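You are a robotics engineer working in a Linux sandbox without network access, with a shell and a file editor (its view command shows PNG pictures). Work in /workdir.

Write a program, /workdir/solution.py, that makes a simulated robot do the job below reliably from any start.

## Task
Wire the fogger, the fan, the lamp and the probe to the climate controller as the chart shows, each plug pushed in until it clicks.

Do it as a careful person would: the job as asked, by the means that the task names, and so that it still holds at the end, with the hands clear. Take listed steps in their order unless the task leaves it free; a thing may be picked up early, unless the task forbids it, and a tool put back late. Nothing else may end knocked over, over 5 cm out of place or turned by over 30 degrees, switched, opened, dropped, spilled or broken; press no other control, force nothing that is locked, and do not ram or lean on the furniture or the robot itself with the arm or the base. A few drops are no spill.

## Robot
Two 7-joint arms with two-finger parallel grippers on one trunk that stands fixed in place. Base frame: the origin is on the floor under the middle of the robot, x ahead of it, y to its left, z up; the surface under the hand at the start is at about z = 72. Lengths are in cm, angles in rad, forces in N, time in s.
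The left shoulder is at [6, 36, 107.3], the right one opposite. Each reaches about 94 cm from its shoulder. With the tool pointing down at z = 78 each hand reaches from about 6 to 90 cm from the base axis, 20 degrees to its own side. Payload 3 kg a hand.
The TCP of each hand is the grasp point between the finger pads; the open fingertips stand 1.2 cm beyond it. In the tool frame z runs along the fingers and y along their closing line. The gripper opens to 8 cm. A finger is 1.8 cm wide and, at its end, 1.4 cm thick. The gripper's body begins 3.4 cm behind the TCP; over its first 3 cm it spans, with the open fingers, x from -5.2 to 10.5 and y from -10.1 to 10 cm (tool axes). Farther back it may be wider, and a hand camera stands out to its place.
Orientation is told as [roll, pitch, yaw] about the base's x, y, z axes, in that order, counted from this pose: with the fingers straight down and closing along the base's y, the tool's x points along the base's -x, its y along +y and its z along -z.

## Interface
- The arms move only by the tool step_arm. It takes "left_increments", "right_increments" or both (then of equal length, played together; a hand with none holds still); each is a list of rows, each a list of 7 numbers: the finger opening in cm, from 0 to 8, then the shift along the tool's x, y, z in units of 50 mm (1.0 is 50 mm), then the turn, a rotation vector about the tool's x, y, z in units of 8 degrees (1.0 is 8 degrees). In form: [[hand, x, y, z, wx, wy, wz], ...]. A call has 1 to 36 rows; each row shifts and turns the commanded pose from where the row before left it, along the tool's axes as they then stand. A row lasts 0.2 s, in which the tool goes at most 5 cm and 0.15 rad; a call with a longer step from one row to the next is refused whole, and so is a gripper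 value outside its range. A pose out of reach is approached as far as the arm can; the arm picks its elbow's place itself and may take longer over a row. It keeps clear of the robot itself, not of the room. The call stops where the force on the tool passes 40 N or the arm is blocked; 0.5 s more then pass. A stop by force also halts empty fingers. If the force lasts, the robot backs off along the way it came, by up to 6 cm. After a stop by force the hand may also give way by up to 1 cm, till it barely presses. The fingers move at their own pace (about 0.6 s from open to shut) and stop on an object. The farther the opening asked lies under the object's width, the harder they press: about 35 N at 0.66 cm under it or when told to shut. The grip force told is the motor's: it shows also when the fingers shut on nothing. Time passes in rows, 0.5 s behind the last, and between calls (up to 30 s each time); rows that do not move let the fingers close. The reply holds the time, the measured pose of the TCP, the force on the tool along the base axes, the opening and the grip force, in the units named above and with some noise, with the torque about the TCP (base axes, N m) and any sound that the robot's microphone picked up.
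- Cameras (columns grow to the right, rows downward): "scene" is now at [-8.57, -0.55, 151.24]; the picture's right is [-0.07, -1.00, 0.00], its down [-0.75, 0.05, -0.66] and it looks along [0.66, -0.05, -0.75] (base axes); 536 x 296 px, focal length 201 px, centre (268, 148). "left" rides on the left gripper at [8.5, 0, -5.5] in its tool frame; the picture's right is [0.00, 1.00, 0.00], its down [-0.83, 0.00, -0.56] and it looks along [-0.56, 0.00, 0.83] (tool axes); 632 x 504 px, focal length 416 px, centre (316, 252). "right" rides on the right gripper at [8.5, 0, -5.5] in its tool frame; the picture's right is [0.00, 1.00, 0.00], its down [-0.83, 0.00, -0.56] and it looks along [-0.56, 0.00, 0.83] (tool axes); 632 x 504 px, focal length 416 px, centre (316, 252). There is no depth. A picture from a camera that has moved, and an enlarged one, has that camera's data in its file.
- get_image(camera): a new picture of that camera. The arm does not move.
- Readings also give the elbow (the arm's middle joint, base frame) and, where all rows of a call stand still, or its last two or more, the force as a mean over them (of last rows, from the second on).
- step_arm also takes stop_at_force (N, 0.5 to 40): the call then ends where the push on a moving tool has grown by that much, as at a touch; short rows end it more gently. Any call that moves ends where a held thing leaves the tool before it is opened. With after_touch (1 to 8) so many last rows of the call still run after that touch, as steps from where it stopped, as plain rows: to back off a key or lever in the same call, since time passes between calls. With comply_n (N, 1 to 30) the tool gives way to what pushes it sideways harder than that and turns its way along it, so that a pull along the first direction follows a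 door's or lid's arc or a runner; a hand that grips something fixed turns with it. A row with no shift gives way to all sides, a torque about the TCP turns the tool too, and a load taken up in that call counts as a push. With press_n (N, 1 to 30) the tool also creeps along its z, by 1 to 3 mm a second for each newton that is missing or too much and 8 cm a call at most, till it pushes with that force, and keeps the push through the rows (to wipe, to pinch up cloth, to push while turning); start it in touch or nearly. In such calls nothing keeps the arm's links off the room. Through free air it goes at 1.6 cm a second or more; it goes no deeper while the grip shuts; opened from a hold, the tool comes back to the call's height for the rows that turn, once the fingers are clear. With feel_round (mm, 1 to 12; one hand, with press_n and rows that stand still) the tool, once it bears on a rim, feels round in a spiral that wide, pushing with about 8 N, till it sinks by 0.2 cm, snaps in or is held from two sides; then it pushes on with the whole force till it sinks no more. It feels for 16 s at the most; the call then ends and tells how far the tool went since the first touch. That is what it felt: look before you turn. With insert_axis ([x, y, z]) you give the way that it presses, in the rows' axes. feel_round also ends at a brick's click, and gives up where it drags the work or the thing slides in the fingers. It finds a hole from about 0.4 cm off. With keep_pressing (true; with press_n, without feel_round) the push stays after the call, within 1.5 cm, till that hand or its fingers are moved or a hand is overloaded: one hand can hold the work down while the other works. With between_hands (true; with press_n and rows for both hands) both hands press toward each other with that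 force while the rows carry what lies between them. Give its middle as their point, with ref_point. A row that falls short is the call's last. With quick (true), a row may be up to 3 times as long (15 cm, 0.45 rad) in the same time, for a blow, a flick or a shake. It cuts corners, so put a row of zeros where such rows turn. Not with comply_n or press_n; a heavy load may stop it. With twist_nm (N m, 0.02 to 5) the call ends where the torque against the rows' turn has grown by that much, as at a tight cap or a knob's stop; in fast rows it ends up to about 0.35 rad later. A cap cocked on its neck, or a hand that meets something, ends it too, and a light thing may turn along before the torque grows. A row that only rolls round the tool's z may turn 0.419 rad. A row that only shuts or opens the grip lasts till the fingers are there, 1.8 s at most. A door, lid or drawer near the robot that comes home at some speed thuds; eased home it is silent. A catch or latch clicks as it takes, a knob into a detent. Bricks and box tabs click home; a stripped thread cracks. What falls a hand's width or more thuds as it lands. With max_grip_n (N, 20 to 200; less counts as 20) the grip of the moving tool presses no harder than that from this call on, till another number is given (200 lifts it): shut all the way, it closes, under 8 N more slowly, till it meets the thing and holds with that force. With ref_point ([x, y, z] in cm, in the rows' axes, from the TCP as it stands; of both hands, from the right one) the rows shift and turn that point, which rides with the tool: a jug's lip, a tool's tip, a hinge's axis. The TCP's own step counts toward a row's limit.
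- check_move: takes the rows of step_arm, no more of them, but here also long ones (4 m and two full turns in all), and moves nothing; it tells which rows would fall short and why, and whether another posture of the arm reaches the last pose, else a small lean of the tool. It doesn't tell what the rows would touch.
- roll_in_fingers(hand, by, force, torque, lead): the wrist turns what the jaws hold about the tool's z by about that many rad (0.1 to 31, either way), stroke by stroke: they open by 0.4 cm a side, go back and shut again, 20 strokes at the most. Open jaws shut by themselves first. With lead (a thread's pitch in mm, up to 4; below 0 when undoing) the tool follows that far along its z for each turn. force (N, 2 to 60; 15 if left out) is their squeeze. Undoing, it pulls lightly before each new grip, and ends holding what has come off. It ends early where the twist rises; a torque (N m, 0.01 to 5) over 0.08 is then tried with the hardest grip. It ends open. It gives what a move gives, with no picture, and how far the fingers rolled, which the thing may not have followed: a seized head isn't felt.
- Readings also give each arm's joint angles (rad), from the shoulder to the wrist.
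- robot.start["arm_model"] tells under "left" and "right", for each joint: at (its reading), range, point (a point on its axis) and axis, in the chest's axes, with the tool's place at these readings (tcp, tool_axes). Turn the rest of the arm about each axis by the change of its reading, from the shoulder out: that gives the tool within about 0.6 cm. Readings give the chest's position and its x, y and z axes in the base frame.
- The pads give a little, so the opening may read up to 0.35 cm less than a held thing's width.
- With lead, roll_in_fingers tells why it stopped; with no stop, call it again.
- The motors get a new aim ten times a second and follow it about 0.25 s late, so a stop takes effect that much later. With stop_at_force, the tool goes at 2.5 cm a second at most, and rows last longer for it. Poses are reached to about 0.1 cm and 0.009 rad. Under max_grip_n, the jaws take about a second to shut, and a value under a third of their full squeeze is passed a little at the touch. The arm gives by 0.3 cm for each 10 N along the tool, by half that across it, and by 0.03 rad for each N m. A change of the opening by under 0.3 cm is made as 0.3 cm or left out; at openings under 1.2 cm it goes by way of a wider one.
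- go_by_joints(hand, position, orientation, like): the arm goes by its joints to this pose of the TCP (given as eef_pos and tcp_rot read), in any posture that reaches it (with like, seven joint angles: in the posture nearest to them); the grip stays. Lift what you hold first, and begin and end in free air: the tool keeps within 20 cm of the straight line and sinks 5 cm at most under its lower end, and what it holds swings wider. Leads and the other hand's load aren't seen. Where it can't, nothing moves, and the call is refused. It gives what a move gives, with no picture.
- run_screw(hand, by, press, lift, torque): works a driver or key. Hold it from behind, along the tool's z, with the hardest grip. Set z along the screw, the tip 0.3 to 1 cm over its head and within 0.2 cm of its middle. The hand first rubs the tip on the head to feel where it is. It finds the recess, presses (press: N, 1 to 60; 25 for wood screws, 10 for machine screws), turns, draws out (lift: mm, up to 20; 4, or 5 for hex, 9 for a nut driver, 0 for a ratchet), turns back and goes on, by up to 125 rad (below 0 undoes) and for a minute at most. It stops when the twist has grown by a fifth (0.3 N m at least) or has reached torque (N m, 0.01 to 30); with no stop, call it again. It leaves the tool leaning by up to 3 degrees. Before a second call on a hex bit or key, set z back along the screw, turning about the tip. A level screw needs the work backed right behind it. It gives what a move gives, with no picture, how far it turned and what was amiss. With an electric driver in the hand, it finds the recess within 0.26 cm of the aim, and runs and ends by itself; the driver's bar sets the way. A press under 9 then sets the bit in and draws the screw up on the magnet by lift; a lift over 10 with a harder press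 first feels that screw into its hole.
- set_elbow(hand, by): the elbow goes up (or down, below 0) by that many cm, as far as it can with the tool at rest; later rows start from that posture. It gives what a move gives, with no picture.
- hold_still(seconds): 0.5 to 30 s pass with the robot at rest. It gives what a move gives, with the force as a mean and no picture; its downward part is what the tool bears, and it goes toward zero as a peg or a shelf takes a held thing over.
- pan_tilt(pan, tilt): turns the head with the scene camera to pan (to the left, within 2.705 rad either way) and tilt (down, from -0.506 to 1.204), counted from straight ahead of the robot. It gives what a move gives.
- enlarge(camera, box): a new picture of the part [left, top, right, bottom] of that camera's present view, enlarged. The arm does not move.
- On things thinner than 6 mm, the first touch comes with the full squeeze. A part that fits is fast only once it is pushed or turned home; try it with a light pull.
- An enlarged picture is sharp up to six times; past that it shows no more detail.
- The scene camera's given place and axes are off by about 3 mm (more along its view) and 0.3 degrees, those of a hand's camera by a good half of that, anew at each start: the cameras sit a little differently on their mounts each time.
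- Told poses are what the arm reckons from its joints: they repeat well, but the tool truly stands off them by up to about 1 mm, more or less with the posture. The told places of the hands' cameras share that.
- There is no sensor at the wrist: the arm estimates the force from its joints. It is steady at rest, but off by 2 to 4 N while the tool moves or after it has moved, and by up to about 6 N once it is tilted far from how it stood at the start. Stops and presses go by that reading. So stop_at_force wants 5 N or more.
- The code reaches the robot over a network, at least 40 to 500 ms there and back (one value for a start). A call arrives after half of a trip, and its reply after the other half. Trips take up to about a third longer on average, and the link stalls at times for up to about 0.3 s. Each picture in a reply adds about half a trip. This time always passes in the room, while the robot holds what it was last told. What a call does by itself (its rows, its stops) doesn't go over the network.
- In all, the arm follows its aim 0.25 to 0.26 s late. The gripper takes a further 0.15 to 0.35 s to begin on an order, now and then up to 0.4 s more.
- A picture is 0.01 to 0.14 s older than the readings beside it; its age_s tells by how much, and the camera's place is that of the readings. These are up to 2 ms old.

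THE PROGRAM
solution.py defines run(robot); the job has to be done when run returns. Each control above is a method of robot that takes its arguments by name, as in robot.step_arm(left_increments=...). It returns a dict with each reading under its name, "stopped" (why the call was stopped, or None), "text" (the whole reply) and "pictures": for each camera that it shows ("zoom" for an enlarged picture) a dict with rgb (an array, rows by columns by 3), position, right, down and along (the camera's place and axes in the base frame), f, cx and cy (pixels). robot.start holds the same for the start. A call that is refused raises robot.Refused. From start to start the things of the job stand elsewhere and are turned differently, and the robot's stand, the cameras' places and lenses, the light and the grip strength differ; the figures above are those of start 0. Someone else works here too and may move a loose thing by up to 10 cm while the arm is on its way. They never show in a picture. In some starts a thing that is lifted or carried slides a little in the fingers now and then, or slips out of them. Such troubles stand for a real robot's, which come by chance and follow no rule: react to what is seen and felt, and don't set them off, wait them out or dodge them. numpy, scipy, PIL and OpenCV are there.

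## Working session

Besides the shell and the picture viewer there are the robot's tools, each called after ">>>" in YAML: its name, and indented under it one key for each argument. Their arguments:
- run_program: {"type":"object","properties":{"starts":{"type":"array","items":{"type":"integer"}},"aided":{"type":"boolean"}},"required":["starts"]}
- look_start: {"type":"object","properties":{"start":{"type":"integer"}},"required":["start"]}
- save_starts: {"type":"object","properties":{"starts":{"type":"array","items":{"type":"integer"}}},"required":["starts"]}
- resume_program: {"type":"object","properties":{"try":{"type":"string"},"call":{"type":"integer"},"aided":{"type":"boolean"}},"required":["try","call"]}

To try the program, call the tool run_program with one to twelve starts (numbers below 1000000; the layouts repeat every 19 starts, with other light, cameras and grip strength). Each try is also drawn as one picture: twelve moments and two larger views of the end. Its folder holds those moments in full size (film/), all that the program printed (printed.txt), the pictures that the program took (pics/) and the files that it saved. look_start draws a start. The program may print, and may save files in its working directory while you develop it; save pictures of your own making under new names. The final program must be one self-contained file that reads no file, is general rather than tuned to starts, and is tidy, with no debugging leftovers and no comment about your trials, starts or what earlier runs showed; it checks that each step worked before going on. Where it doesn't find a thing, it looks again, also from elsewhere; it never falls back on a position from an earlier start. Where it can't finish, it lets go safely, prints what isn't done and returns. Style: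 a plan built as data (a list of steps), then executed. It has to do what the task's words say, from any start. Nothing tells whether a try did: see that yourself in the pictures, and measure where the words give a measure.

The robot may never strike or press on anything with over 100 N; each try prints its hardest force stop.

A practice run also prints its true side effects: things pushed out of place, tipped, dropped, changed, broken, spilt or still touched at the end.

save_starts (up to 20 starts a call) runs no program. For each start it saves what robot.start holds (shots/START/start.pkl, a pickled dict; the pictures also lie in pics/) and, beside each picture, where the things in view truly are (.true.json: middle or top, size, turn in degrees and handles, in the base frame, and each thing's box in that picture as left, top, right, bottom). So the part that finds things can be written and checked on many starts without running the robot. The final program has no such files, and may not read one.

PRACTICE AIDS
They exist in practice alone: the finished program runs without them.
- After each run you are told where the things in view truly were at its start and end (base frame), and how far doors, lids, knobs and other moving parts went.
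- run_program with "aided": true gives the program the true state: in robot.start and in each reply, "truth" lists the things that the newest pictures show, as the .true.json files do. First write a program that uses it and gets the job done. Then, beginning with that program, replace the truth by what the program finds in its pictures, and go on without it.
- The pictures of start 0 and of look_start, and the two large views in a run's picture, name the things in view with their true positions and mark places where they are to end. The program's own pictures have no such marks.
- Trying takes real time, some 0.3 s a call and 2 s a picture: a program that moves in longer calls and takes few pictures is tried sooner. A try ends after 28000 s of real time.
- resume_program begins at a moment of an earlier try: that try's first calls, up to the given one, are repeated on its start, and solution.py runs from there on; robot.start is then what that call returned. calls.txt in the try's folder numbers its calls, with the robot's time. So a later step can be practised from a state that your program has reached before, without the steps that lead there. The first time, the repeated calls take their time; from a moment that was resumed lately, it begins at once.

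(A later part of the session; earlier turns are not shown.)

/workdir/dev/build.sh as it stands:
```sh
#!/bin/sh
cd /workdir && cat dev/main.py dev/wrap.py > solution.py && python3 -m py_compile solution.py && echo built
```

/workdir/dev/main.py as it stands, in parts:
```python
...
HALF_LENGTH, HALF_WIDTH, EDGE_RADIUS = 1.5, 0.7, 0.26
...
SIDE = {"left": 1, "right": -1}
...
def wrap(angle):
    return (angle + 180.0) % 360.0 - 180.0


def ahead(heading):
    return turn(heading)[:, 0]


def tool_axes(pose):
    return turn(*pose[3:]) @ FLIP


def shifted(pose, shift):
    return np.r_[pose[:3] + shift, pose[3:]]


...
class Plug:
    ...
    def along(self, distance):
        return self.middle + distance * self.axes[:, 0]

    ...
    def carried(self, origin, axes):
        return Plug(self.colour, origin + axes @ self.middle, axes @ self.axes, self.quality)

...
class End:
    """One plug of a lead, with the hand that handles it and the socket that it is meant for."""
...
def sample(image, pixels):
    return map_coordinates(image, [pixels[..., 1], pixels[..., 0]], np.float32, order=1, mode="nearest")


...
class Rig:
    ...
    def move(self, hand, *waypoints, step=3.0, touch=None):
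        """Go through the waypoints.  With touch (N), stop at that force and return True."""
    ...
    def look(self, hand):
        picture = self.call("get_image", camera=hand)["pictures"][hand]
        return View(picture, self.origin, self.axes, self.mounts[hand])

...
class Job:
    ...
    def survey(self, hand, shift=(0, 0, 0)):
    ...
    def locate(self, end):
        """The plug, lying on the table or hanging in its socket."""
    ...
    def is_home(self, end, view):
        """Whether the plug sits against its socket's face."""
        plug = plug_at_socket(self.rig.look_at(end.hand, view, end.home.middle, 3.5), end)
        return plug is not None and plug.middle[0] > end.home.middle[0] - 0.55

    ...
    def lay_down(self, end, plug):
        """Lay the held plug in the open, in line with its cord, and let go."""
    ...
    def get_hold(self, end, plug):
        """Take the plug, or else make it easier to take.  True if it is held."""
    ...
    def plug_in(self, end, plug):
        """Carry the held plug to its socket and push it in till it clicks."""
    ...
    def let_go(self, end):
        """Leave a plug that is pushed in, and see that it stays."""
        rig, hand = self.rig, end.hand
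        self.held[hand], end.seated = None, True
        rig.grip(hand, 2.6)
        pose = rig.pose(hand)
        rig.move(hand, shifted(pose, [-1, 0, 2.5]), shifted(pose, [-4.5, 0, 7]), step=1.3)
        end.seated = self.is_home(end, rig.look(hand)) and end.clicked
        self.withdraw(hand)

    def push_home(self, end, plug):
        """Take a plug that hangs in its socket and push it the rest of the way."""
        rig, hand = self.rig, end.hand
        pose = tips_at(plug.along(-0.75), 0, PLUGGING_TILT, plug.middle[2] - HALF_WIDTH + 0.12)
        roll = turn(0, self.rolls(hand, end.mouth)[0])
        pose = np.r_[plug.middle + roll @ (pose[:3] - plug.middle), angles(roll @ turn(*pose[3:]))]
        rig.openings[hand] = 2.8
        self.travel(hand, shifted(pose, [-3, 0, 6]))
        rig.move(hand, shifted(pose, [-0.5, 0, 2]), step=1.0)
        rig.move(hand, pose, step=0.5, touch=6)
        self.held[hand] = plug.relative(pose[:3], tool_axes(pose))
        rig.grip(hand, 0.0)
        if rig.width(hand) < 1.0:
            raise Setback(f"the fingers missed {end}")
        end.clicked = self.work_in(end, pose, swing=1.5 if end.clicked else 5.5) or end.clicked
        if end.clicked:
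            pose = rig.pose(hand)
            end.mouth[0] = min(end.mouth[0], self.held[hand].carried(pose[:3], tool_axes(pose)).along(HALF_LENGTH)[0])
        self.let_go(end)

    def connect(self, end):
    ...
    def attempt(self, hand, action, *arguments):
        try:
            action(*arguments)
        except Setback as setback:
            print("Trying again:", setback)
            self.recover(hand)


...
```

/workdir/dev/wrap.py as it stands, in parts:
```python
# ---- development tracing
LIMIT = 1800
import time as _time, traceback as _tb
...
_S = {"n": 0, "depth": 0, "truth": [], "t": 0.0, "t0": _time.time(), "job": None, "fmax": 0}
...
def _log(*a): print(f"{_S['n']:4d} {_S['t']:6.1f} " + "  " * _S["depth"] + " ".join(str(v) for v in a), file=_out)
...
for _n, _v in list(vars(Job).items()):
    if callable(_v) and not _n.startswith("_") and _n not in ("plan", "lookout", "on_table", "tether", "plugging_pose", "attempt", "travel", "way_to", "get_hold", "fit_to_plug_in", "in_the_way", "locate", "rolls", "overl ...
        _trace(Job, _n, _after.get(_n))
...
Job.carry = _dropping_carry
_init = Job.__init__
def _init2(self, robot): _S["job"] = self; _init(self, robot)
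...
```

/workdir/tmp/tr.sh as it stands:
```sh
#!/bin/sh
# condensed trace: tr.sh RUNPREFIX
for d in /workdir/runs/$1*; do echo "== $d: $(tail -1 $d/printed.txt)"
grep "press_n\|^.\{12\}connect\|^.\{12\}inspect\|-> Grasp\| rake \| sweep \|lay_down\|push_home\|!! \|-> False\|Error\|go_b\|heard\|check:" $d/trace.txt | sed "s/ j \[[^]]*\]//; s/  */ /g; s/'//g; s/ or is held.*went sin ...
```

```bash
cd /workdir; sh tmp/tr.sh 025_start4011 150 | grep -v "{30}" | sed -n 1,60p | grep -v push_home | head -40;  grep -c push_home runs/025_start4011/trace.txt; grep -m1 -A24 push_home runs/025_start4011/trace.txt | sed "s/ j \[[^]]*\]//; s/  */ /g" | cut -c1-170
```

```text
== /workdir/runs/025_start4011: sim 1802 s, real 1952 s, 898 calls
 38 366.5 connect blue/left
 52 394.4 -> False
 73 431.3 -> False
 94 468.3 -> False
 115 504.7 -> False
 136 540.8 -> False
 157 576.8 -> False
 178 613.8 -> False
 199 651.8 -> False
 220 688.0 -> False
 241 724.7 -> False
 262 761.1 -> False
 283 797.7 -> False
 291 810.0 connect blue/right
 295 813.4 -> Grasp([-19.97 -45.56 1.98 -102.4 0 45] open 2.5 straight True cost 1.5)
 305 827.4 !! another cord is between the fingers with the blue plug for the fogger socket
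 316 845.9 -> Grasp([-22.25 -45.11 1.98 -101.3 0 45] open 2.5 straight True cost 1.5)
 319 849.8 sweep blue/right Plug(blue [-22.47 -46.06 0.7] [-101.77 0 0] q0.97) yellow
 330 873.3 . go_b r 0 {hand: right} [-16.95 -43.02 36.05 -89.86 0.14 34.21] F [-1.3, -0.9, -2.1] w 0.0 el 53 
 333 874.7 -> Grasp([-22.27 -45.12 1.6 -101.2 0 45] open 2.5 straight True cost 0.0)
 341 886.5 -> False
 351 902.7 . step r 10 {25, fr: 3} [-2.36 -39.75 4.79 -0.68 -15.22 43.35] F [-5.2, 0.3, -4.0] w 1.31 el 56: [0.64, 0.01, 0.12] heard: snap
 366 923.0 connect red/left
 370 927.2 -> Grasp([-25.79 17.69 1.6 98.96 0 45] open 2.5 straight True cost 0.0)
 378 939.2 -> False
 388 961.9 . step l 10 {25, fr: 3} [-2.42 -7.45 5 -0.23 0.12 43.89] F [-1.5, -0.1, -2.4] w 1.31 el 110: [0.78, -0.01, 0.1] heard: snap
 396 973.8 connect red/right
 400 977.2 -> Grasp([-15.19 -50.63 1.6 -81.16 0 45] open 2.5 straight True cost 0.0)
 408 988.9 -> False
 419 1006.3 . step r 10 {25, fr: 3} [-2.45 -64.01 4.96 -0.06 -0.12 44.52] F [-3.9, 0.6, -5.5] w 1.31 el 26: [0.64, -0.02, 0.09] heard: snap
 431 1024.5 . go_b r 0 {hand: right} [-16.95 -42.96 36.06 -89.89 0.19 33.98] F [-0.5, -1.3, -0.4] w 2.62 el 53 
 437 1032.6 connect yellow/left
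 441 1037.2 -> Grasp([-19.34 2.36 1.6 96.6 0 45] open 2.5 straight True cost 0.0)
 449 1049.0 -> False
 457 1069.3 . step l 10 {25, fr: 3} [-2.47 -2.57 5.04 2.19 0.12 44.69] F [-4.0, 0.6, -1.4] w 1.31 el 111: [0.62, -0.13, 0.02] heard: snap
 465 1081.1 connect yellow/right
 469 1085.1 -> Grasp([-27.17 -55.65 1.6 -127.23 0 45] open 2.5 straight True cost 0.0)
 477 1097.0 -> False
 487 1116.5 . step r 10 {25, fr: 3} [-2.28 -51.73 4.86 -0.95 -15.33 44.67] F [-3.3, -0.7, -4.4] w 1.31 el 51: [0.71, 0.0, 0.07] heard: snap
30
 41 371.3 push_home blue/left Plug(blue [-1.57 2.49 4] [-0.4 0.16 -0.01] q0.99)
 43 376.8 . step l 16 [-5.66 2.32 10.94 0.04 -0.37 44.92] F [-0.4, 2.3, 0.7] w 2.75 el 116 
 44 378.5 . step l 5 [-3.12 2.48 6.84 -0.47 0.16 44.92] F [-0.4, 0.7, 0.0] w 2.75 el 116 
 45 380.2 . step l 5 {'stop_at_force': 6} [-2.48 2.51 4.88 0.04 0.16 44.98] F [-0.3, 2.2, 1.6] w 2.75 el 116 
 46 381.7 . step l 2 [-2.5 2.53 4.88 0.12 0.12 44.92] F [-0.7, 2.8, 1.3] w 1.31 el 116 
 46 381.7 work_in blue/left [-2.54 2.5 4.9 0 0 45]
 47 383.2 . step l 4 {'press_n': 30} [-2.47 2.54 4.88 -0.15 0.21 44.18] F [-28.8, 7.7, 7.2] w 1.31 el 116 
 48 385.7 . step l 9 {'press_n': 30} [-2.5 2.56 4.7 0.23 0.18 50.19] F [-31.5, 5.8, 8.5] w 1.31 el 116 
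 49 388.7 . step l 12 {'press_n': 30} [-2.24 2.56 4.87 0.06 0.48 39.88] F [-30.2, 6.2, 0.6] w 1.31 el 115 
 50 391.0 . step l 8 {'press_n': 30} [-2.26 2.46 4.81 2.59 0.12 44.58] F [-29.0, 6.5, 4.1] w 1.33 el 115 
 51 393.3 . step l 8 {'press_n': 30} [-2.23 2.63 4.81 -2.22 0.08 44.69] F [-28.5, 5.0, 5.1] w 1.33 el 117 
 52 394.4 . step l 2 [-2.24 2.64 4.81 -2.33 0.36 45.21] F [-13.9, 2.1, -2.8] w 1.33 el 117 
 52 394.4 -> False
 52 394.4 let_go blue/left
 53 396.3 . step l 2 [-2.24 2.64 4.81 -2.33 0.36 45.21] F [-2.2, 1.0, 0.2] w 2.62 el 117 
 54 398.6 . step l 8 [-6.18 2.75 12.07 -2.27 0.36 46.18] F [-1.1, 0.1, -0.1] w 2.62 el 117 
 55 398.6 . get_image {'camera': 'left'}
 55 398.6 is_home blue/left View
 56 398.6 . enlarge {'camera': 'left', 'box': [218, 193, 418, 353]}
 56 398.6 plug_at_socket View blue/left
 56 398.6 -> Plug(blue [-1.54 2.56 4] [-1.2 1.87 -0] q0.92)
 56 398.6 -> True
 58 403.6 . step l 6 {'stop_at_force': 10.0} [-9.79 1.18 20.02 28.12 0.17 41.94] F [-0.7, 0.5, 0.1] w 2.62 el 117 
 60 407.5 . step l 11 [-16.99 -1.98 36.03 90.13 -0.09 34.09] F [1.4, -1.3, -1.7] w 2.62 el 117 
 60 407.5 try_connecting blue/left
```

```bash
cd /workdir && python3 - <<'EOF'
p='dev/main.py'; s=open(p).read()
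old='''        if end.clicked:
            pose = rig.pose(hand)
            end.mouth[0] = min(end.mouth[0], self.held[hand].carried(pose[:3], tool_axes(pose)).along(HALF_LENGTH)[0])
        self.let_go(end)
'''
new='''        if not end.clicked:  # without a click it is not known to hold, so it comes out and goes in afresh
            rig.move(hand, pose, shifted(pose, [-3, 0, 0]), step=0.5)
            return self.plug_in(end, plug)
        pose = rig.pose(hand)
        end.mouth[0] = min(end.mouth[0], self.held[hand].carried(pose[:3], tool_axes(pose)).along(HALF_LENGTH)[0])
        self.let_go(end)
'''
assert old in s; s=s.replace(old,new)
s=s.replace("end.seated = self.is_home(end, rig.look(hand)) and end.clicked","end.seated = self.is_home(end, rig.look(hand))")
open(p,'w').write(s)
EOF
sh dev/build.sh; grep -n "connect " runs/024_start4021/trace.txt | cut -c1-80; grep -n "inspect" runs/024_start4021/trace.txt
```

```text
built
120:  58   74.5 connect blue/left
173:  86  112.2 connect blue/right
244: 122  159.7 connect red/left
296: 150  201.0 connect red/right
369: 190  256.1 connect yellow/left
421: 219  295.9 connect yellow/right
474: 250  334.7 connect green/left
559: 303  407.8 inspect
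```

>>> resume_program:
  try: "024_start4021"
  call: 250

```text
start 4021: the program ran to its end; ended at 356 s after 18 calls; force stops 0; side effects: none; picture: runs/026_start4021/film.png
truly, at the start (base frame, cm): blue lead middle [45.4, -2.4, 72.3]; blue plug middle [46.4, 25.6, 72.7], turned 0.0 degrees; blue plug middle [35.4, -27.7, 72.7], turned 136.0 degrees; yellow lead middle [50.7, -20.6, 72.2]; yellow plug middle [57.5, 10.7, 72.7], turned -12.0 degrees; yellow plug middle [44.0, -51.9, 72.7], turned 168.0 degrees; red lead middle [46.0, -11.9, 72.3]; red plug middle [40.0, 22.8, 72.7], turned 11.0 degrees; red plug middle [52.6, -46.2, 72.7], turned -179.0 degrees; green lead middle [59.7, 7.4, 72.3]; green plug middle [58.5, 27.5, 72.7], turned -6.0 degrees; wiring chart middle [91.7, 1.0, 90.3], turned -79.0 degrees
truly, at the end (base frame, cm): blue lead middle [52.5, -5.9, 73.5]; blue plug middle [62.0, 15.5, 76.0], turned -90.0 degrees; blue plug middle [62.0, -27.0, 76.0], turned -90.0 degrees; yellow lead middle [51.7, -14.4, 73.6]; yellow plug middle [62.0, 10.5, 76.0], turned -90.0 degrees; yellow plug middle [62.0, -38.9, 76.0], turned -91.0 degrees; red lead middle [51.7, -22.6, 73.3]; red plug middle [62.0, 5.5, 76.0], turned -90.0 degrees; red plug middle [62.0, -50.9, 76.0], turned -91.0 degrees; green lead middle [59.7, 7.4, 72.3]; green plug middle [58.5, 27.5, 72.7], turned -6.0 degrees
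Giving up: the sockets were not found
Not done: the blue plug for the FOG socket is not plugged in.
Not done: the blue plug for the fogger socket is not plugged in.
Not done: the red plug for the FAN socket is not plugged in.
Not done: the red plug for the fan socket is not plugged in.
Not done: the yellow plug for the LIGHT socket is not plugged in.
Not done: the yellow plug for the lamp socket is not plugged in.
Not done: the green plug for the PROBE socket is not plugged in.
sim 356 s, real 402 s, 18 calls
```

>>> resume_program:
  try: "024_start4021"
  call: 122

```text
start 4021: the program ran to its end; ended at 563 s after 302 calls; force stops 0; side effects: none; picture: runs/027_start4021/film.png
truly, at the start (base frame, cm): blue lead middle [45.4, -2.4, 72.3]; blue plug middle [46.4, 25.6, 72.7], turned 0.0 degrees; blue plug middle [35.4, -27.7, 72.7], turned 136.0 degrees; yellow lead middle [50.7, -20.6, 72.2]; yellow plug middle [57.5, 10.7, 72.7], turned -12.0 degrees; yellow plug middle [44.0, -51.9, 72.7], turned 168.0 degrees; red lead middle [46.0, -11.9, 72.3]; red plug middle [40.0, 22.8, 72.7], turned 11.0 degrees; red plug middle [52.6, -46.2, 72.7], turned -179.0 degrees; green lead middle [59.7, 7.4, 72.3]; green plug middle [58.5, 27.5, 72.7], turned -6.0 degrees; wiring chart middle [91.7, 1.0, 90.3], turned -79.0 degrees
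truly, at the end (base frame, cm): blue lead middle [52.4, -5.9, 73.4]; blue plug middle [61.9, 15.5, 76.0], turned -89.0 degrees; blue plug middle [62.0, -26.9, 76.0], turned -91.0 degrees; yellow lead middle [51.7, -14.4, 73.6]; yellow plug middle [62.0, 10.5, 76.0], turned -90.0 degrees; yellow plug middle [62.0, -39.0, 76.0], turned -90.0 degrees; red lead middle [51.8, -22.5, 73.4]; red plug middle [62.0, 5.5, 76.0], turned -90.0 degrees; red plug middle [62.0, -50.9, 76.0], turned -91.0 degrees; green lead middle [55.9, 5.3, 73.1]; green plug middle [62.2, 20.5, 76.0], turned -90.0 degrees
sim 562 s, real 650 s, 302 calls
```

```bash
cd /workdir && sh tmp/tr.sh 027_start4021 150 | head -30; grep -A8 -- "-> False" runs/027_start4021/trace.txt | head -11 | sed "s/ j \[[^]]*\]//; s/  */ /g" | cut -c1-170
```

```text
== /workdir/runs/027_start4021: sim 562 s, real 650 s, 302 calls
 38 209.1 connect blue/left
 41 212.8 push_home blue/left Plug(blue [-1.65 2.49 4] [-0.06 5.01 0] q1.00)
 47 223.1 . step l 4 {30} [-2.59 2.48 5.02 0.22 0.21 44.12] F [-30.0, 7.5, 8.5] w 1.33 el 117 
 48 225.6 . step l 9 {30} [-2.64 2.55 4.81 -0.29 0.07 49.56] F [-32.1, 7.7, 13.5] w 1.33 el 117 
 49 228.6 . step l 12 {30} [-2.44 2.53 4.98 -0.05 0.52 40.51] F [-29.9, 10.4, 4.6] w 1.33 el 117 
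 50 230.7 . step l 8 {30} [-2.45 2.44 4.9 3 0.29 44.23] F [-30.5, 8.5, 11.5] w 1.33 el 116 
 51 233.1 . step l 9 {30} [-2.41 2.6 4.92 -2.47 0.2 44.81] F [-29.9, 4.7, 7.6] w 1.36 el 117 
 52 234.0 -> False
 53 236.0 . step l 7 [-4.86 2.52 5.15 -0.4 0.2 46.3] F [0.8, 1.7, 1.6] w 1.33 el 117 heard: pop
 61 245.8 . step l 10 {25, fr: 3} [-2.41 2.53 5.12 0.36 0.67 43.2] F [-0.8, 1.1, 1.1] w 1.33 el 117: [0.73, -0.01, 0.11] heard: snap
 69 256.2 connect blue/right
 72 259.3 push_home blue/right Plug(blue [-1.6 -40.07 4] [-0 -10.92 -0.1] q1.00)
 80 270.9 . step r 4 {30} [-2.58 -39.68 4.87 0.21 -15.09 44.42] F [-29.6, 1.0, 5.7] w 1.33 el 59 
 81 273.3 . step r 9 {30} [-2.66 -39.72 4.68 -0.25 -15.38 49.69] F [-31.6, 0.0, 8.0] w 1.33 el 59 
 82 276.2 . step r 12 {30} [-2.42 -39.7 4.86 0.2 -15.22 40.18] F [-30.8, -1.0, 1.0] w 1.33 el 59 
 83 278.6 . step r 9 {30} [-2.45 -39.77 4.79 2.74 -14.97 44.39] F [-30.6, 2.7, 5.2] w 1.33 el 58 
 84 280.8 . step r 8 {30} [-2.39 -39.62 4.8 -2.53 -15.28 44.9] F [-31.0, -0.6, 4.4] w 1.33 el 59 
 85 281.7 -> False
 86 283.6 . step r 7 [-4.78 -39.81 5.17 -0.91 -15.11 46.2] F [1.6, 1.8, -2.6] w 1.33 el 59 heard: pop
 94 291.7 . step r 10 {25, fr: 3} [-2.4 -39.67 4.85 -1.27 -15.25 44.46] F [-1.3, 0.5, -0.9] w 1.33 el 59: [0.59, 0.0, 0.09] heard: snap
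 109 311.6 connect red/left
 113 315.9 -> Grasp([-23.4 8.9 1.6 101.03 0 45] open 2.5 straight True cost 0.0)
 121 327.2 -> False
 129 345.6 . step l 10 {25, fr: 3} [-2.6 -7.44 4.93 0.22 0.2 44.63] F [-1.7, 2.0, 0.8] w 1.33 el 111: [0.58, 0.03, 0.08] heard: snap
 137 356.6 connect red/right
 141 359.7 -> Grasp([-10.21 -61.15 1.6 -77.91 0 45] open 3.2 straight True cost 0.5)
 149 370.5 -> False
 159 382.5 . step r 10 {25, fr: 3} [-2.38 -63.86 4.89 -1.21 0.2 44.92] F [-1.3, -0.7, -2.4] w 1.33 el 26: [0.68, -0.03, 0.07] heard: snap
 171 400.6 . go_b r 0 {hand: right} [-17.02 -42.99 36.02 -89.99 0 33.98] F [0.3, 1.1, -0.1] w 2.64 el 55 
 52 234.0 -> False
 53 236.0 . step l 7 [-4.86 2.52 5.15 -0.4 0.2 46.3] F [0.8, 1.7, 1.6] w 1.33 el 117 heard: pop
 53 236.0 plug_in blue/left Plug(blue [-1.65 2.49 4] [-0.06 5.01 0] q1.00)
 53 236.0 choose_roll blue/left
 54 236.0 -> 0
 54 236.0 carry blue/left [-7.4 2.5 6.85 0.06 0 46]
 56 237.9 . step l 2 {'stop_at_force': 10.0} [-7.42 2.47 6.78 0.11 0.2 46.3] F [1.0, 0.4, -0.6] w 1.33 el 117 
 57 237.9 . get_image {'camera': 'left'}
 58 237.9 . enlarge {'camera': 'left', 'box': [248, 122, 384, 230]}
--
 85 281.7 -> False
```

```bash
cd /workdir && cp dev/main.py dev/main_v9.py && python3 - <<'EOF'
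p='dev/wrap.py'; s=open(p).read()
s=s.replace('''_init = Job.__init__''','''SCRAMBLE = True
def _scramble(self):
    global free_places
    rng = _random.Random("s" + str(self.rig.robot.start["left_eef_pos"]) + str(self.rig.robot.start["pictures"]["scene"]["position"]))
    real = free_places
    for colour in rng.sample(["blue", "red", "yellow"], 2):
        x, yaw = -rng.uniform(12, 23), rng.uniform(-12, 12)
        y = rng.uniform(*{"blue": (-25, -14), "red": (-28, -10), "yellow": (-36, -23)}[colour])
        half = {"blue": 27.6, "yellow": 31.2, "red": 34.7}[colour]
        for end in [e for e in self.ends if e.colour == colour]:
            target = np.array([x, y]) + SIDE[end.hand] * half * ahead(90 + yaw)[:2]
            spots = np.array(list(product(range(-31, -8), range(-72, 30))), float)
            free_places = lambda *a, s=spots[np.argsort(np.linalg.norm(spots - target, axis=1))]: s
            n = len(end.laid_at)
            def go():
                plug = self.locate(end)
                if self.get_hold(end, plug): self.lay_down(end, plug)
            for _ in range(4):
                if len(end.laid_at) == n: self.attempt(end.hand, go)
    free_places = real
    self.ends = [End(e.colour, e.hand, e.socket, e.mouth) for e in self.ends]
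    _log("SCRAMBLED"); print("scrambled at", round(_S["t"]))
    for hand in SIDE: self.survey(hand)
_plan = Job.plan
def _plan2(self):
    if not SCRAMBLE: return _plan(self)
    def steps():
        yield from _plan(self)[:2]
        yield (_scramble, self)
        yield from _plan(self)[2:]
    return steps()
Job.plan = _plan2
_init = Job.__init__''')
s=s.replace('"rise", "disengage")','"rise", "disengage", "drags_cord")').replace("LIMIT = 1800","LIMIT = 2000")
open(p,'w').write(s)
EOF
sh dev/build.sh
```

```text
built
```

>>> run_program:
  starts: [6004,6005,6006,6007,6008,6010,6011,6012,6014,6016]
  aided: true

```text
start 6004: the program ran to its end; ended at 900 s after 651 calls; force stops 0; side effects: none; picture: runs/028_start6004/film.png
truly, at the start (base frame, cm): blue lead middle [53.8, 3.8, 72.2]; blue plug middle [50.8, 32.1, 72.7], turned 6.0 degrees; blue plug middle [56.6, -24.6, 72.7], turned -174.0 degrees; yellow lead middle [61.8, -4.4, 72.3]; yellow plug middle [66.5, 27.0, 72.7], turned -9.0 degrees; yellow plug middle [58.1, -36.1, 72.7], turned 172.0 degrees; red lead middle [65.4, 2.4, 72.2]; red plug middle [60.0, 37.3, 72.7], turned 5.0 degrees; red plug middle [70.7, -32.6, 72.7], turned -171.0 degrees; green lead middle [69.4, 13.7, 72.4]; green plug middle [72.5, 30.1, 72.7], turned -4.0 degrees
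truly, at the end (base frame, cm): blue lead middle [62.8, 3.8, 73.6]; blue plug middle [71.9, 25.5, 76.0], turned -89.0 degrees; blue plug middle [71.9, -17.0, 76.1], turned -90.0 degrees; yellow lead middle [61.9, -4.4, 73.5]; yellow plug middle [71.9, 20.5, 76.0], turned -89.0 degrees; yellow plug middle [72.0, -28.9, 76.0], turned -91.0 degrees; red lead middle [62.6, -11.7, 73.1]; red plug middle [72.0, 15.5, 76.0], turned -89.0 degrees; red plug middle [72.0, -41.0, 76.0], turned -91.0 degrees; green lead middle [66.1, 16.0, 73.5]; green plug middle [72.2, 30.5, 76.0], turned -90.0 degrees
scrambled at 184
Trying again: the blue plug for the fogger socket is not to be seen
Trying again: the blue plug for the fogger socket is not to be seen
Trying again: the blue plug for the fogger socket is not to be seen
Trying again: the blue plug for the fogger socket is not to be seen
Trying again: the blue plug for the fogger socket is not to be seen
Trying again: the blue plug for the fogger socket is not to be seen
Trying again: the blue plug for the fogger socket is not to be seen
Trying again: the blue plug for the fogger socket is not to be seen
Trying again: the blue plug for the fogger socket is not to be seen
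Trying again: the blue plug for the fogger socket is not to be seen
Trying again: the blue plug for the fogger socket is not to be seen
sim 899 s, real 1191 s, 651 calls

start 6005: the program ran to its end; ended at 682 s after 442 calls; force stops 0; side effects: none; picture: runs/028_start6005/film.png
truly, at the start (base frame, cm): blue lead middle [42.4, 5.3, 72.2]; blue plug middle [43.6, 33.8, 72.7], turned -2.0 degrees; blue plug middle [41.2, -23.1, 72.7], turned 178.0 degrees; yellow lead middle [51.2, 0.1, 72.3]; yellow plug middle [47.6, 31.9, 72.7], turned 6.0 degrees; yellow plug middle [56.3, -31.3, 72.8], turned -163.0 degrees; red lead middle [54.5, -5.0, 72.2]; red plug middle [55.1, 30.4, 72.7], turned -1.0 degrees; red plug middle [53.8, -40.4, 72.7], turned -176.0 degrees; green lead middle [61.1, 19.8, 72.4]; green plug middle [60.4, 41.6, 72.7], turned 4.0 degrees; wiring chart middle [90.0, -2.8, 90.3], turned -74.0 degrees
truly, at the end (base frame, cm): blue lead middle [52.3, 4.4, 73.6]; blue plug middle [62.0, 25.5, 76.0], turned -89.0 degrees; blue plug middle [62.0, -17.0, 76.0], turned -91.0 degrees; yellow lead middle [51.8, -4.5, 73.4]; yellow plug middle [61.9, 20.5, 76.0], turned -89.0 degrees; yellow plug middle [62.0, -28.9, 76.0], turned -92.0 degrees; red lead middle [51.9, -12.7, 73.2]; red plug middle [62.0, 15.5, 76.0], turned -89.0 degrees; red plug middle [62.0, -41.0, 76.0], turned -91.0 degrees; green lead middle [55.7, 17.2, 73.2]; green plug middle [62.2, 30.5, 76.0], turned -90.0 degrees
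scrambled at 229
sim 680 s, real 883 s, 442 calls

start 6006: the program ran to its end; ended at 1042 s after 683 calls; force stops 0; side effects: none; picture: runs/028_start6006/film.png
truly, at the start (base frame, cm): blue lead middle [60.8, -0.8, 72.2]; blue plug middle [60.7, 27.6, 72.7], turned 0.0 degrees; blue plug middle [60.8, -29.3, 72.7], turned -180.0 degrees; yellow lead middle [63.6, -16.6, 72.3]; yellow plug middle [63.1, 15.4, 72.7], turned -2.0 degrees; yellow plug middle [65.2, -48.6, 72.7], turned -177.0 degrees; red lead middle [48.0, 1.6, 72.2]; red plug middle [53.4, -33.5, 72.7], turned -171.0 degrees; green lead middle [65.2, 12.2, 72.3]; green plug middle [65.9, 32.6, 72.7], turned 1.0 degrees
truly, at the end (base frame, cm): blue lead middle [57.6, -1.2, 73.5]; blue plug middle [67.0, 20.5, 76.0], turned -90.0 degrees; blue plug middle [67.0, -22.0, 76.0], turned -90.0 degrees; yellow lead middle [57.3, -8.7, 73.6]; yellow plug middle [67.0, 15.5, 76.0], turned -90.0 degrees; yellow plug middle [67.0, -34.0, 76.0], turned -90.0 degrees; red lead middle [56.5, -17.6, 73.4]; red plug middle [66.9, 10.5, 76.0], turned -90.0 degrees; red plug middle [67.0, -46.0, 76.0], turned -90.0 degrees; green lead middle [60.8, 10.5, 73.0]; green plug middle [67.2, 25.5, 76.0], turned -90.0 degrees
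Trying again: the left arm was stopped: stopped in row 1 (left hand): the held thing left the tool; the commanded pose is now the measured one
Trying again: another cord is between the fingers with the yellow plug for the LIGHT socket
Trying again: a cord is caught with the yellow plug for the LIGHT socket
scrambled at 323
Trying again: a cord is caught with the blue plug for the FOG socket
Trying again: a cord is caught with the blue plug for the FOG socket
Trying again: a cord is caught with the blue plug for the FOG socket
Trying again: a cord is caught with the blue plug for the FOG socket
Trying again: a cord is caught with the blue plug for the FOG socket
sim 1040 s, real 1207 s, 683 calls

start 6007: the program ran to its end; ended at 2003 s after 1132 calls; force stops 0; side effects: none; picture: runs/028_start6007/film.png
truly, at the start (base frame, cm): blue lead middle [49.5, 9.5, 72.2]; yellow lead middle [51.1, -3.3, 72.2]; red lead middle [51.9, -0.9, 72.4]; green lead middle [62.3, 16.8, 72.3]; green plug middle [65.5, 37.3, 72.7], turned -7.0 degrees; wiring chart middle [95.2, 1.0, 90.3], turned -86.0 degrees
truly, at the end (base frame, cm): blue lead middle [57.3, 3.6, 73.7]; blue plug middle [67.0, 25.5, 76.0], turned -89.0 degrees; blue plug middle [67.0, -16.9, 76.0], turned -91.0 degrees; yellow lead middle [51.4, -4.3, 72.8]; yellow plug middle [66.9, 20.5, 76.0], turned -89.0 degrees; yellow plug middle [38.2, -33.2, 72.7], turned 155.0 degrees; red lead middle [51.6, -4.4, 72.9]; red plug middle [67.0, 15.5, 76.0], turned -90.0 degrees; red plug middle [39.4, -34.1, 72.7], turned 152.0 degrees; green lead middle [60.2, 16.0, 73.1]; green plug middle [67.2, 30.5, 76.0], turned -90.0 degrees
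g again: a cord is caught with the red plug for the fan socket
Trying again: a cord is caught with the red plug for the fan socket
Trying again: a cord is caught with the red plug for the fan socket
Trying again: a cord is caught with the yellow plug for the lamp socket
Trying again: a cord is caught with the yellow plug for the lamp socket
Trying again: a cord is caught with the yellow plug for the lamp socket
Trying again: a cord is caught with the yellow plug for the lamp socket
Trying again: a cord is caught with the yellow plug for the lamp socket
Trying again: a cord is caught with the yellow plug for the lamp socket
Trying again: a cord is caught with the yellow plug for the lamp socket
Trying again: a cord is caught with the yellow plug for the lamp socket
Trying again: a cord is caught with the yellow plug for the lamp socket
Traceback (most recent call last):
  File "solution.py", line 1516, in run
    _run(robot)
    ~~~~^^^^^^^
  File "solution.py", line 1382, in run
    step(*arguments)
    ~~~~^^^^^^^^^^^^
  File "solution.py", line 1442, in g
    r = fn(*a, **k)
  File "solution.py", line 1358, in inspect
    self.connect(end)
    ~~~~~~~~~~~~^^^^^
  File "solution.py", line 1442, in g
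    r = fn(*a, **k)
  File "solution.py", line 1339, in connect
    self.attempt(due[0].hand, self.try_connecting, due[0])
    ~~~~~~~~~~~~^^^^^^^^^^^^^^^^^^^^^^^^^^^^^^^^^^^^^^^^^^
  File "solution.py", line 1372, in attempt
    action(*arguments)
    ~~~~~~^^^^^^^^^^^^
  File "solution.py", line 1442, in g
    r = fn(*a, **k)
  File "solution.py", line 1346, in try_connecting
    if self.get_hold(end, plug):
       ~~~~~~~~~~~~~^^^^^^^^^^^
  File "solution.py", line 1218, in get_hold
    self.pick(end, plug, seen, grasp)
    ~~~~~~~~~^^^^^^^^^^^^^^^^^^^^^^^^
  File "solution.py", line 1442, in g
    r = fn(*a, **k)
  File "solution.py", line 1087, in pick
    rig.grip(hand, 0.0)
    ~~~~~~~~^^^^^^^^^^^
  File "solution.py", line 775, in grip
    self.step(hand, [[opening, 0, 0, 0, 0, 0, 0]] * 2)
    ~~~~~~~~~^^^^^^^^^^^^^^^^^^^^^^^^^^^^^^^^^^^^^^^^^
  File "solution.py", line 699, in step
    return self.call("step_arm", **{hand + "_increments": rows}, **options)
           ~~~~~~~~~^^^^^^^^^^^^^^^^^^^^^^^^^^^^^^^^^^^^^^^^^^^^^^^^^^^^^^^
  File "solution.py", line 1419, in _traced_call
    if _S["t"] > LIMIT: raise RuntimeError("time limit")
                        ^^^^^^^^^^^^^^^^^^^^^^^^^^^^^^^^
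RuntimeError: time limit
sim 2003 s, real 2094 s, 1133 calls

start 6008: the program ran to its end; ended at 965 s after 577 calls; force stops 0; side effects: none; picture: runs/028_start6008/film.png
truly, at the start (base frame, cm): blue lead middle [47.8, -7.9, 72.2]; blue plug middle [41.9, 19.9, 72.7], turned 8.0 degrees; blue plug middle [54.0, -35.7, 72.7], turned -167.0 degrees; yellow lead middle [48.3, -21.9, 72.3]; yellow plug middle [52.2, 9.3, 72.7], turned 4.0 degrees; yellow plug middle [46.5, -53.5, 72.7], turned 173.0 degrees; red lead middle [46.0, -2.7, 72.3]; red plug middle [48.9, 32.4, 72.7], turned -5.0 degrees; red plug middle [42.7, -37.9, 72.7], turned 175.0 degrees; green lead middle [59.2, -2.2, 72.3]; green plug middle [62.2, 16.1, 72.7], turned -6.0 degrees
truly, at the end (base frame, cm): blue lead middle [58.1, -12.5, 73.7]; blue plug middle [67.0, 10.5, 76.0], turned -90.0 degrees; blue plug middle [67.0, -32.0, 76.0], turned -90.0 degrees; yellow lead middle [56.8, -19.2, 73.5]; yellow plug middle [66.9, 5.5, 76.0], turned -89.0 degrees; yellow plug middle [67.0, -44.0, 76.0], turned -90.0 degrees; red lead middle [57.3, -26.4, 73.4]; red plug middle [67.0, 0.5, 76.0], turned -90.0 degrees; red plug middle [67.0, -56.0, 76.0], turned -90.0 degrees; green lead middle [60.1, 0.4, 74.0]; green plug middle [67.2, 15.5, 76.0], turned -89.0 degrees
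Trying again: another cord is between the fingers with the yellow plug for the LIGHT socket
scrambled at 296
Trying again: another cord is between the fingers with the yellow plug for the LIGHT socket
Trying again: another cord is between the fingers with the yellow plug for the LIGHT socket
Trying again: the left arm was stopped: stopped in row 8 (left hand): the held thing left the tool; the commanded pose is now the measured one
sim 963 s, real 1475 s, 577 calls

start 6010: the program ran to its end; ended at 576 s after 413 calls; force stops 0; side effects: none; picture: runs/028_start6010/film.png
truly, at the start (base frame, cm): blue lead middle [54.7, -0.1, 72.3]; blue plug middle [48.5, 27.7, 72.7], turned 11.0 degrees; blue plug middle [60.2, -27.9, 72.7], turned -168.0 degrees; yellow lead middle [55.6, -10.7, 72.2]; yellow plug middle [58.8, 20.9, 72.7], turned 1.0 degrees; yellow plug middle [53.5, -42.4, 72.7], turned 178.0 degrees; red lead middle [44.2, 1.1, 72.2]; red plug middle [44.3, 36.6, 72.7], turned 0.0 degrees; red plug middle [44.0, -34.4, 72.7], turned 180.0 degrees; green lead middle [61.3, 19.4, 72.4]; green plug middle [61.4, 41.3, 72.7], turned 2.0 degrees; wiring chart middle [87.6, -5.7, 90.3], turned -79.0 degrees
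truly, at the end (base frame, cm): blue lead middle [52.4, 4.0, 73.5]; blue plug middle [61.9, 25.5, 76.0], turned -88.0 degrees; blue plug middle [61.9, -16.9, 76.0], turned -92.0 degrees; yellow lead middle [52.4, -4.6, 73.5]; yellow plug middle [61.9, 20.5, 76.0], turned -89.0 degrees; yellow plug middle [62.0, -28.9, 76.0], turned -91.0 degrees; red lead middle [51.8, -12.1, 73.2]; red plug middle [62.0, 15.5, 76.0], turned -90.0 degrees; red plug middle [62.0, -40.9, 75.9], turned -92.0 degrees; green lead middle [55.8, 17.1, 73.1]; green plug middle [62.2, 30.5, 76.0], turned -90.0 degrees; wiring chart middle [87.6, -5.7, 90.3], turned -79.0 degrees
scrambled at 200
sim 575 s, real 789 s, 413 calls

start 6011: the program ran to its end; ended at 694 s after 461 calls; force stops 0; side effects: none; picture: runs/028_start6011/film.png
truly, at the start (base frame, cm): blue lead middle [59.6, -1.7, 72.2]; blue plug middle [54.6, 26.4, 72.7], turned 9.0 degrees; blue plug middle [64.5, -29.7, 72.7], turned -170.0 degrees; yellow lead middle [56.9, -13.6, 72.3]; yellow plug middle [57.4, 18.4, 72.9], turned -5.0 degrees; yellow plug middle [57.7, -45.5, 72.7], turned -179.0 degrees; red lead middle [49.3, 2.3, 72.2]; red plug middle [55.4, 37.2, 72.7], turned -12.0 degrees; red plug middle [43.2, -32.7, 72.7], turned 170.0 degrees; green lead middle [71.1, 8.5, 72.3]; green plug middle [69.1, 29.7, 72.7], turned 6.0 degrees
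truly, at the end (base frame, cm): blue lead middle [62.5, -6.1, 73.5]; blue plug middle [71.9, 15.5, 76.0], turned -88.0 degrees; blue plug middle [72.0, -26.9, 76.0], turned -91.0 degrees; yellow lead middle [62.3, -13.5, 73.4]; yellow plug middle [72.0, 10.5, 76.0], turned -89.0 degrees; yellow plug middle [72.0, -39.0, 75.9], turned -90.0 degrees; red lead middle [62.3, -22.2, 73.3]; red plug middle [71.9, 5.5, 76.0], turned -88.0 degrees; red plug middle [72.0, -50.9, 76.0], turned -91.0 degrees; green lead middle [65.3, 6.2, 73.2]; green plug middle [72.2, 20.5, 76.0], turned -89.0 degrees; wiring chart middle [99.4, -15.4, 90.3], turned -92.0 degrees
scrambled at 203
Trying again: another cord is between the fingers with the blue plug for the FOG socket
sim 693 s, real 915 s, 461 calls

start 6012: the program ran to its end; ended at 612 s after 441 calls; force stops 0; side effects: none; picture: runs/028_start6012/film.png
truly, at the start (base frame, cm): blue lead middle [56.5, -1.6, 72.2]; blue plug middle [57.8, 26.9, 72.7], turned -4.0 degrees; blue plug middle [56.8, -30.0, 72.7], turned -176.0 degrees; yellow lead middle [52.3, -20.4, 72.3]; yellow plug middle [47.5, 11.2, 72.7], turned 1.0 degrees; yellow plug middle [57.3, -51.9, 72.7], turned -171.0 degrees; red lead middle [50.3, -1.5, 72.2]; red plug middle [49.8, 33.9, 72.7], turned 1.0 degrees; red plug middle [50.6, -36.9, 72.7], turned -180.0 degrees; green lead middle [61.7, 10.7, 72.5]; green plug middle [61.4, 32.6, 72.7], turned -6.0 degrees; wiring chart middle [90.7, -10.4, 90.3], turned -97.0 degrees
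truly, at the end (base frame, cm): blue lead middle [52.8, -6.2, 73.6]; blue plug middle [62.0, 15.5, 76.0], turned -90.0 degrees; blue plug middle [62.0, -27.0, 76.0], turned -90.0 degrees; yellow lead middle [52.4, -15.0, 73.6]; yellow plug middle [62.0, 10.5, 76.0], turned -90.0 degrees; yellow plug middle [62.0, -39.0, 76.0], turned -90.0 degrees; red lead middle [52.8, -21.2, 73.4]; red plug middle [62.0, 5.5, 76.0], turned -90.0 degrees; red plug middle [62.0, -51.0, 76.0], turned -91.0 degrees; green lead middle [56.0, 7.7, 73.3]; green plug middle [62.2, 20.5, 76.0], turned -90.0 degrees
scrambled at 166
sim 612 s, real 842 s, 441 calls

start 6014: the program ran to its end; ended at 823 s after 530 calls; force stops 0; side effects: none; picture: runs/028_start6014/film.png
truly, at the start (base frame, cm): blue lead middle [56.5, -10.1, 72.2]; blue plug middle [53.2, 18.2, 72.7], turned 7.0 degrees; blue plug middle [59.8, -38.4, 72.7], turned -173.0 degrees; yellow lead middle [46.9, -14.4, 72.2]; yellow plug middle [45.2, 17.5, 72.7], turned 0.0 degrees; yellow plug middle [48.4, -46.3, 72.7], turned -177.0 degrees; red lead middle [45.6, 0.8, 72.3]; red plug middle [39.8, -33.7, 72.7], turned 169.0 degrees; green lead middle [59.2, 7.2, 72.3]; green plug middle [61.5, 27.9, 72.7], turned -7.0 degrees; wiring chart middle [87.5, 1.4, 90.3], turned -83.0 degrees
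truly, at the end (base frame, cm): blue lead middle [52.5, -6.0, 73.5]; blue plug middle [62.0, 15.5, 76.0], turned -89.0 degrees; blue plug middle [62.0, -27.0, 76.0], turned -90.0 degrees; yellow lead middle [51.8, -14.3, 73.6]; yellow plug middle [61.9, 10.5, 76.0], turned -89.0 degrees; yellow plug middle [62.0, -38.9, 76.1], turned -90.0 degrees; red lead middle [52.1, -22.5, 73.3]; red plug middle [62.0, 5.5, 76.0], turned -90.0 degrees; red plug middle [62.0, -51.0, 76.0], turned -90.0 degrees; green lead middle [55.3, 5.6, 73.2]; green plug middle [62.2, 20.5, 76.0], turned -90.0 degrees
scrambled at 178
sim 822 s, real 1022 s, 530 calls

start 6016: the program ran to its end; ended at 652 s after 417 calls; force stops 0; side effects: none; picture: runs/028_start6016/film.png
truly, at the start (base frame, cm): blue lead middle [45.4, -2.4, 72.3]; blue plug middle [46.4, 25.6, 72.7], turned 0.0 degrees; blue plug middle [35.4, -27.7, 72.7], turned 136.0 degrees; yellow lead middle [50.7, -20.6, 72.2]; yellow plug middle [57.5, 10.7, 72.7], turned -12.0 degrees; yellow plug middle [44.0, -51.9, 72.7], turned 168.0 degrees; red lead middle [46.0, -11.9, 72.3]; red plug middle [40.0, 22.8, 72.7], turned 11.0 degrees; red plug middle [52.6, -46.2, 72.7], turned -179.0 degrees; green lead middle [59.7, 7.4, 72.3]; green plug middle [58.5, 27.5, 72.7], turned -6.0 degrees; wiring chart middle [91.7, 1.0, 90.3], turned -79.0 degrees
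truly, at the end (base frame, cm): blue lead middle [52.4, -6.0, 73.5]; blue plug middle [61.9, 15.5, 76.0], turned -89.0 degrees; blue plug middle [62.0, -27.0, 76.0], turned -91.0 degrees; yellow lead middle [51.7, -14.4, 73.6]; yellow plug middle [62.0, 10.5, 76.0], turned -89.0 degrees; yellow plug middle [62.0, -38.9, 76.0], turned -91.0 degrees; red lead middle [51.8, -22.8, 73.3]; red plug middle [61.9, 5.5, 75.9], turned -89.0 degrees; red plug middle [62.0, -51.0, 76.0], turned -90.0 degrees; green lead middle [55.9, 5.3, 73.1]; green plug middle [62.2, 20.5, 76.0], turned -90.0 degrees
Trying again: the left arm was stopped: stopped in row 2 (left hand): the held thing left the tool; the commanded pose is now the measured one
scrambled at 184
sim 650 s, real 838 s, 417 calls
```

```bash
cd /workdir; for s in 6004 6006 6007; do echo "=== $s"; awk '/SCRAMBLED/{f=1} f' runs/028_start$s/trace.txt | grep "^.\{12\}connect\|-> Grasp\| rake \| sweep \|lay_down\|^.\{12\} *!! " | sed "s/  */ /g; s/ -0 / 0 /g" | awk '{k=$0; sub(/^ *[0-9]+ [0-9.]+ /,"",k); if(k!=p) print; p=k}' | cut -c1-125 | head -26; done
```

```text
=== 6004
 133 196.1 rake green/left Plug(green [-1.05 6.8 0.7] [86.44 0 -0] q0.94)
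 149 225.2 -> Grasp([-4.46 5.76 1.6 20.47 0 45] open 4.8 straight False cost 7.0)
 157 237.9 lay_down green/left Plug(green [-4.27 5.83 0.7] [65.47 0 -0] q1.00)
 173 263.5 connect blue/left
 177 268.8 -> Grasp([-22.73 9.27 1.98 95.6 0 45] open 2.5 straight False cost 5.9)
 185 280.0 lay_down blue/left Plug(blue [-22.71 9.08 0.7] [95.6 0 0] q1.00)
 199 300.0 -> Grasp([-27.11 8.09 1.6 92.59 0 45] open 2.5 straight True cost 0.0)
 224 341.3 connect blue/right
 230 347.1 -> Grasp([-16.83 -45.82 1.98 -140.82 0 45] open 5.6 straight False cost 9.6)
 230 347.1 rake blue/right Plug(blue [-16.96 -46.35 0.7] [-85.82 0 -0] q0.72)
 256 386.1 !! the blue plug for the fogger socket is not to be seen
 415 559.9 connect red/left
 419 565.0 -> Grasp([-23.54 21.14 1.6 106.05 0 45] open 2.5 straight True cost 0.0)
 444 611.7 connect red/right
 448 615.6 -> Grasp([-23.9 -50.91 1.6 -94.88 0 45] open 2.5 straight True cost 0.0)
 485 668.0 connect yellow/left
 489 672.7 -> Grasp([-20.69 -0.48 1.6 96.57 0 45] open 2.5 straight True cost 0.0)
 514 711.7 connect yellow/right
 518 715.7 -> Grasp([-18.63 -57.9 1.6 -91.45 0 45] open 2.5 straight True cost 0.0)
 545 754.1 connect green/left
 549 757.8 -> Grasp([-11.29 9.65 1.32 106.82 0 0] open 2.5 straight False cost 5.0)
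 557 770.3 lay_down green/left Plug(green [-11.29 9.65 0.7] [106.82 0 0] q1.00)
 571 790.3 -> Grasp([-15.51 6.22 1.6 122.83 0 45] open 2.5 straight True cost 0.0)
 610 835.4 -> Grasp([-20.65 -45.64 1.6 -99.26 0 45] open 2.5 straight True cost 0.0)
=== 6006
 223 338.4 connect blue/left
 227 342.7 -> Grasp([-17.12 1.12 1.98 87.71 0 45] open 5.6 straight True cost 1.5)
 232 356.5 !! a cord is caught with the blue plug for the FOG socket
 244 373.8 -> Grasp([-17.75 1.19 1.98 97.57 0 45] open 5.6 straight True cost 2.0)
 247 377.6 sweep blue/left Plug(blue [-17.88 2.17 0.7] [88.54 0 0] q0.79) yellow
 262 401.1 -> Grasp([-17.26 1.36 1.98 80.68 0 45] open 6.4 straight True cost 2.0)
 267 414.8 !! a cord is caught with the blue plug for the FOG socket
 278 431.2 -> Grasp([-17.89 1.9 1.98 91.65 0 45] open 5.6 straight True cost 2.2)
 281 435.3 sweep blue/left Plug(blue [-17.93 2.66 0.7] [83.11 0 -0] q0.81) yellow
 296 458.4 -> Grasp([-17.29 1.86 1.98 97.81 0 45] open 6.4 straight True cost 2.5)
 301 472.0 !! a cord is caught with the blue plug for the FOG socket
 313 489.1 -> Grasp([-18.21 1.88 1.98 87.09 0 45] open 5.6 straight True cost 2.0)
 316 492.9 sweep blue/left Plug(blue [-18.38 2.92 0.7] [94.85 0 0] q0.80) yellow
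 331 516.2 -> Grasp([-17.71 2.02 1.98 91.29 0 45] open 6.4 straight True cost 1.5)
 336 530.0 !! a cord is caught with the blue plug for the FOG socket
 347 546.3 -> Grasp([-18.42 2.07 1.98 101.63 0 45] open 5.6 straight True cost 2.0)
 350 550.1 sweep blue/left Plug(blue [-18.64 3.09 0.7] [92.62 0 0] q0.81) yellow
 365 573.9 -> Grasp([-17.4 2.52 1.98 78.4 0 45] open 6.4 straight True cost 2.2)
 370 587.6 !! a cord is caught with the blue plug for the FOG socket
 382 605.0 -> Grasp([-18.27 2.63 1.98 66.97 0 45] open 4.8 straight True cost 2.5)
 385 609.0 sweep blue/left Plug(blue [-18.17 3.61 0.7] [81.06 0 0] q0.80) yellow
 400 633.6 -> Grasp([-17.46 2.76 1.98 67.67 0 45] open 6.4 straight True cost 2.5)
 410 648.1 lay_down blue/left Plug(blue [-17.29 3.7 0.7] [82.67 0 -0] q0.92)
 425 668.0 -> Grasp([-19.85 5.08 1.6 88.87 0 45] open 2.5 straight True cost 0.0)
 449 704.9 connect blue/right
 453 708.2 -> Grasp([-17.84 -45.37 1.98 -82.9 0 45] open 2.5 straight True cost 1.5)
=== 6007
 131 194.5 rake green/left Plug(green [-2.97 14.11 0.7] [82.01 0 -0] q1.00)
 148 225.8 connect blue/left
 152 231.0 -> Grasp([-17.21 15.18 1.6 43.52 0 45] open 5.6 straight False cost 7.4)
 160 243.3 lay_down blue/left Plug(blue [-17.07 14.92 0.7] [88.52 0 0] q1.00)
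 174 264.1 -> Grasp([-13.86 14.14 1.6 77.37 0 45] open 2.5 straight True cost 0.0)
 198 303.0 connect blue/right
 202 306.7 -> Grasp([-20.89 -40.74 1.6 -95.84 0 45] open 2.5 straight True cost 0.2)
 234 356.1 connect red/left
 238 360.5 -> Grasp([-20.64 13.07 1.6 77.77 0 45] open 2.5 straight True cost 0.0)
 264 412.4 connect red/right
 278 429.9 -> Grasp([-14.88 -54.94 1.98 -85.62 0 45] open 4.0 straight True cost 1.5)
 281 435.5 sweep red/right Plug(red [-14.92 -55.94 0.7] [-87.48 0 0] q0.53) yellow
 295 459.5 -> Grasp([-18.63 -55.87 1.98 -103.3 0 45] open 6.4 straight True cost 1.5)
 300 473.2 !! a cord is caught with the red plug for the fan socket
 312 491.5 -> Grasp([-18.03 -56.02 1.98 -93.71 0 45] open 5.6 straight True cost 2.0)
 315 495.6 sweep red/right Plug(red [-18.22 -57.02 0.7] [-102.54 0 0] q0.94) yellow
 330 522.3 -> Grasp([-22.78 -54.95 1.98 -109.47 0 45] open 5.6 straight True cost 1.5)
 335 536.5 !! a cord is caught with the red plug for the fan socket
 347 554.5 -> Grasp([-21.91 -55.37 1.98 -119.79 0 45] open 6.4 straight True cost 2.0)
 350 558.6 sweep red/right Plug(red [-22.34 -56.29 0.7] [-112.63 0 0] q0.94) yellow
 364 584.5 -> Grasp([-26.66 -53.73 1.98 -114.55 0 45] open 5.6 straight True cost 1.5)
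 369 598.7 !! a cord is caught with the red plug for the fan socket
 380 615.4 -> Grasp([-25.97 -54.13 1.98 -126.76 0 45] open 5.6 straight True cost 2.0)
 383 619.5 sweep red/right Plug(red [-26.47 -55.02 0.7] [-119.1 0 0] q0.94) yellow
 397 644.9 -> Grasp([-30.87 -51.6 1.98 -127.91 0 45] open 5.6 straight True cost 1.5)
 402 658.8 !! a cord is caught with the red plug for the fan socket
```

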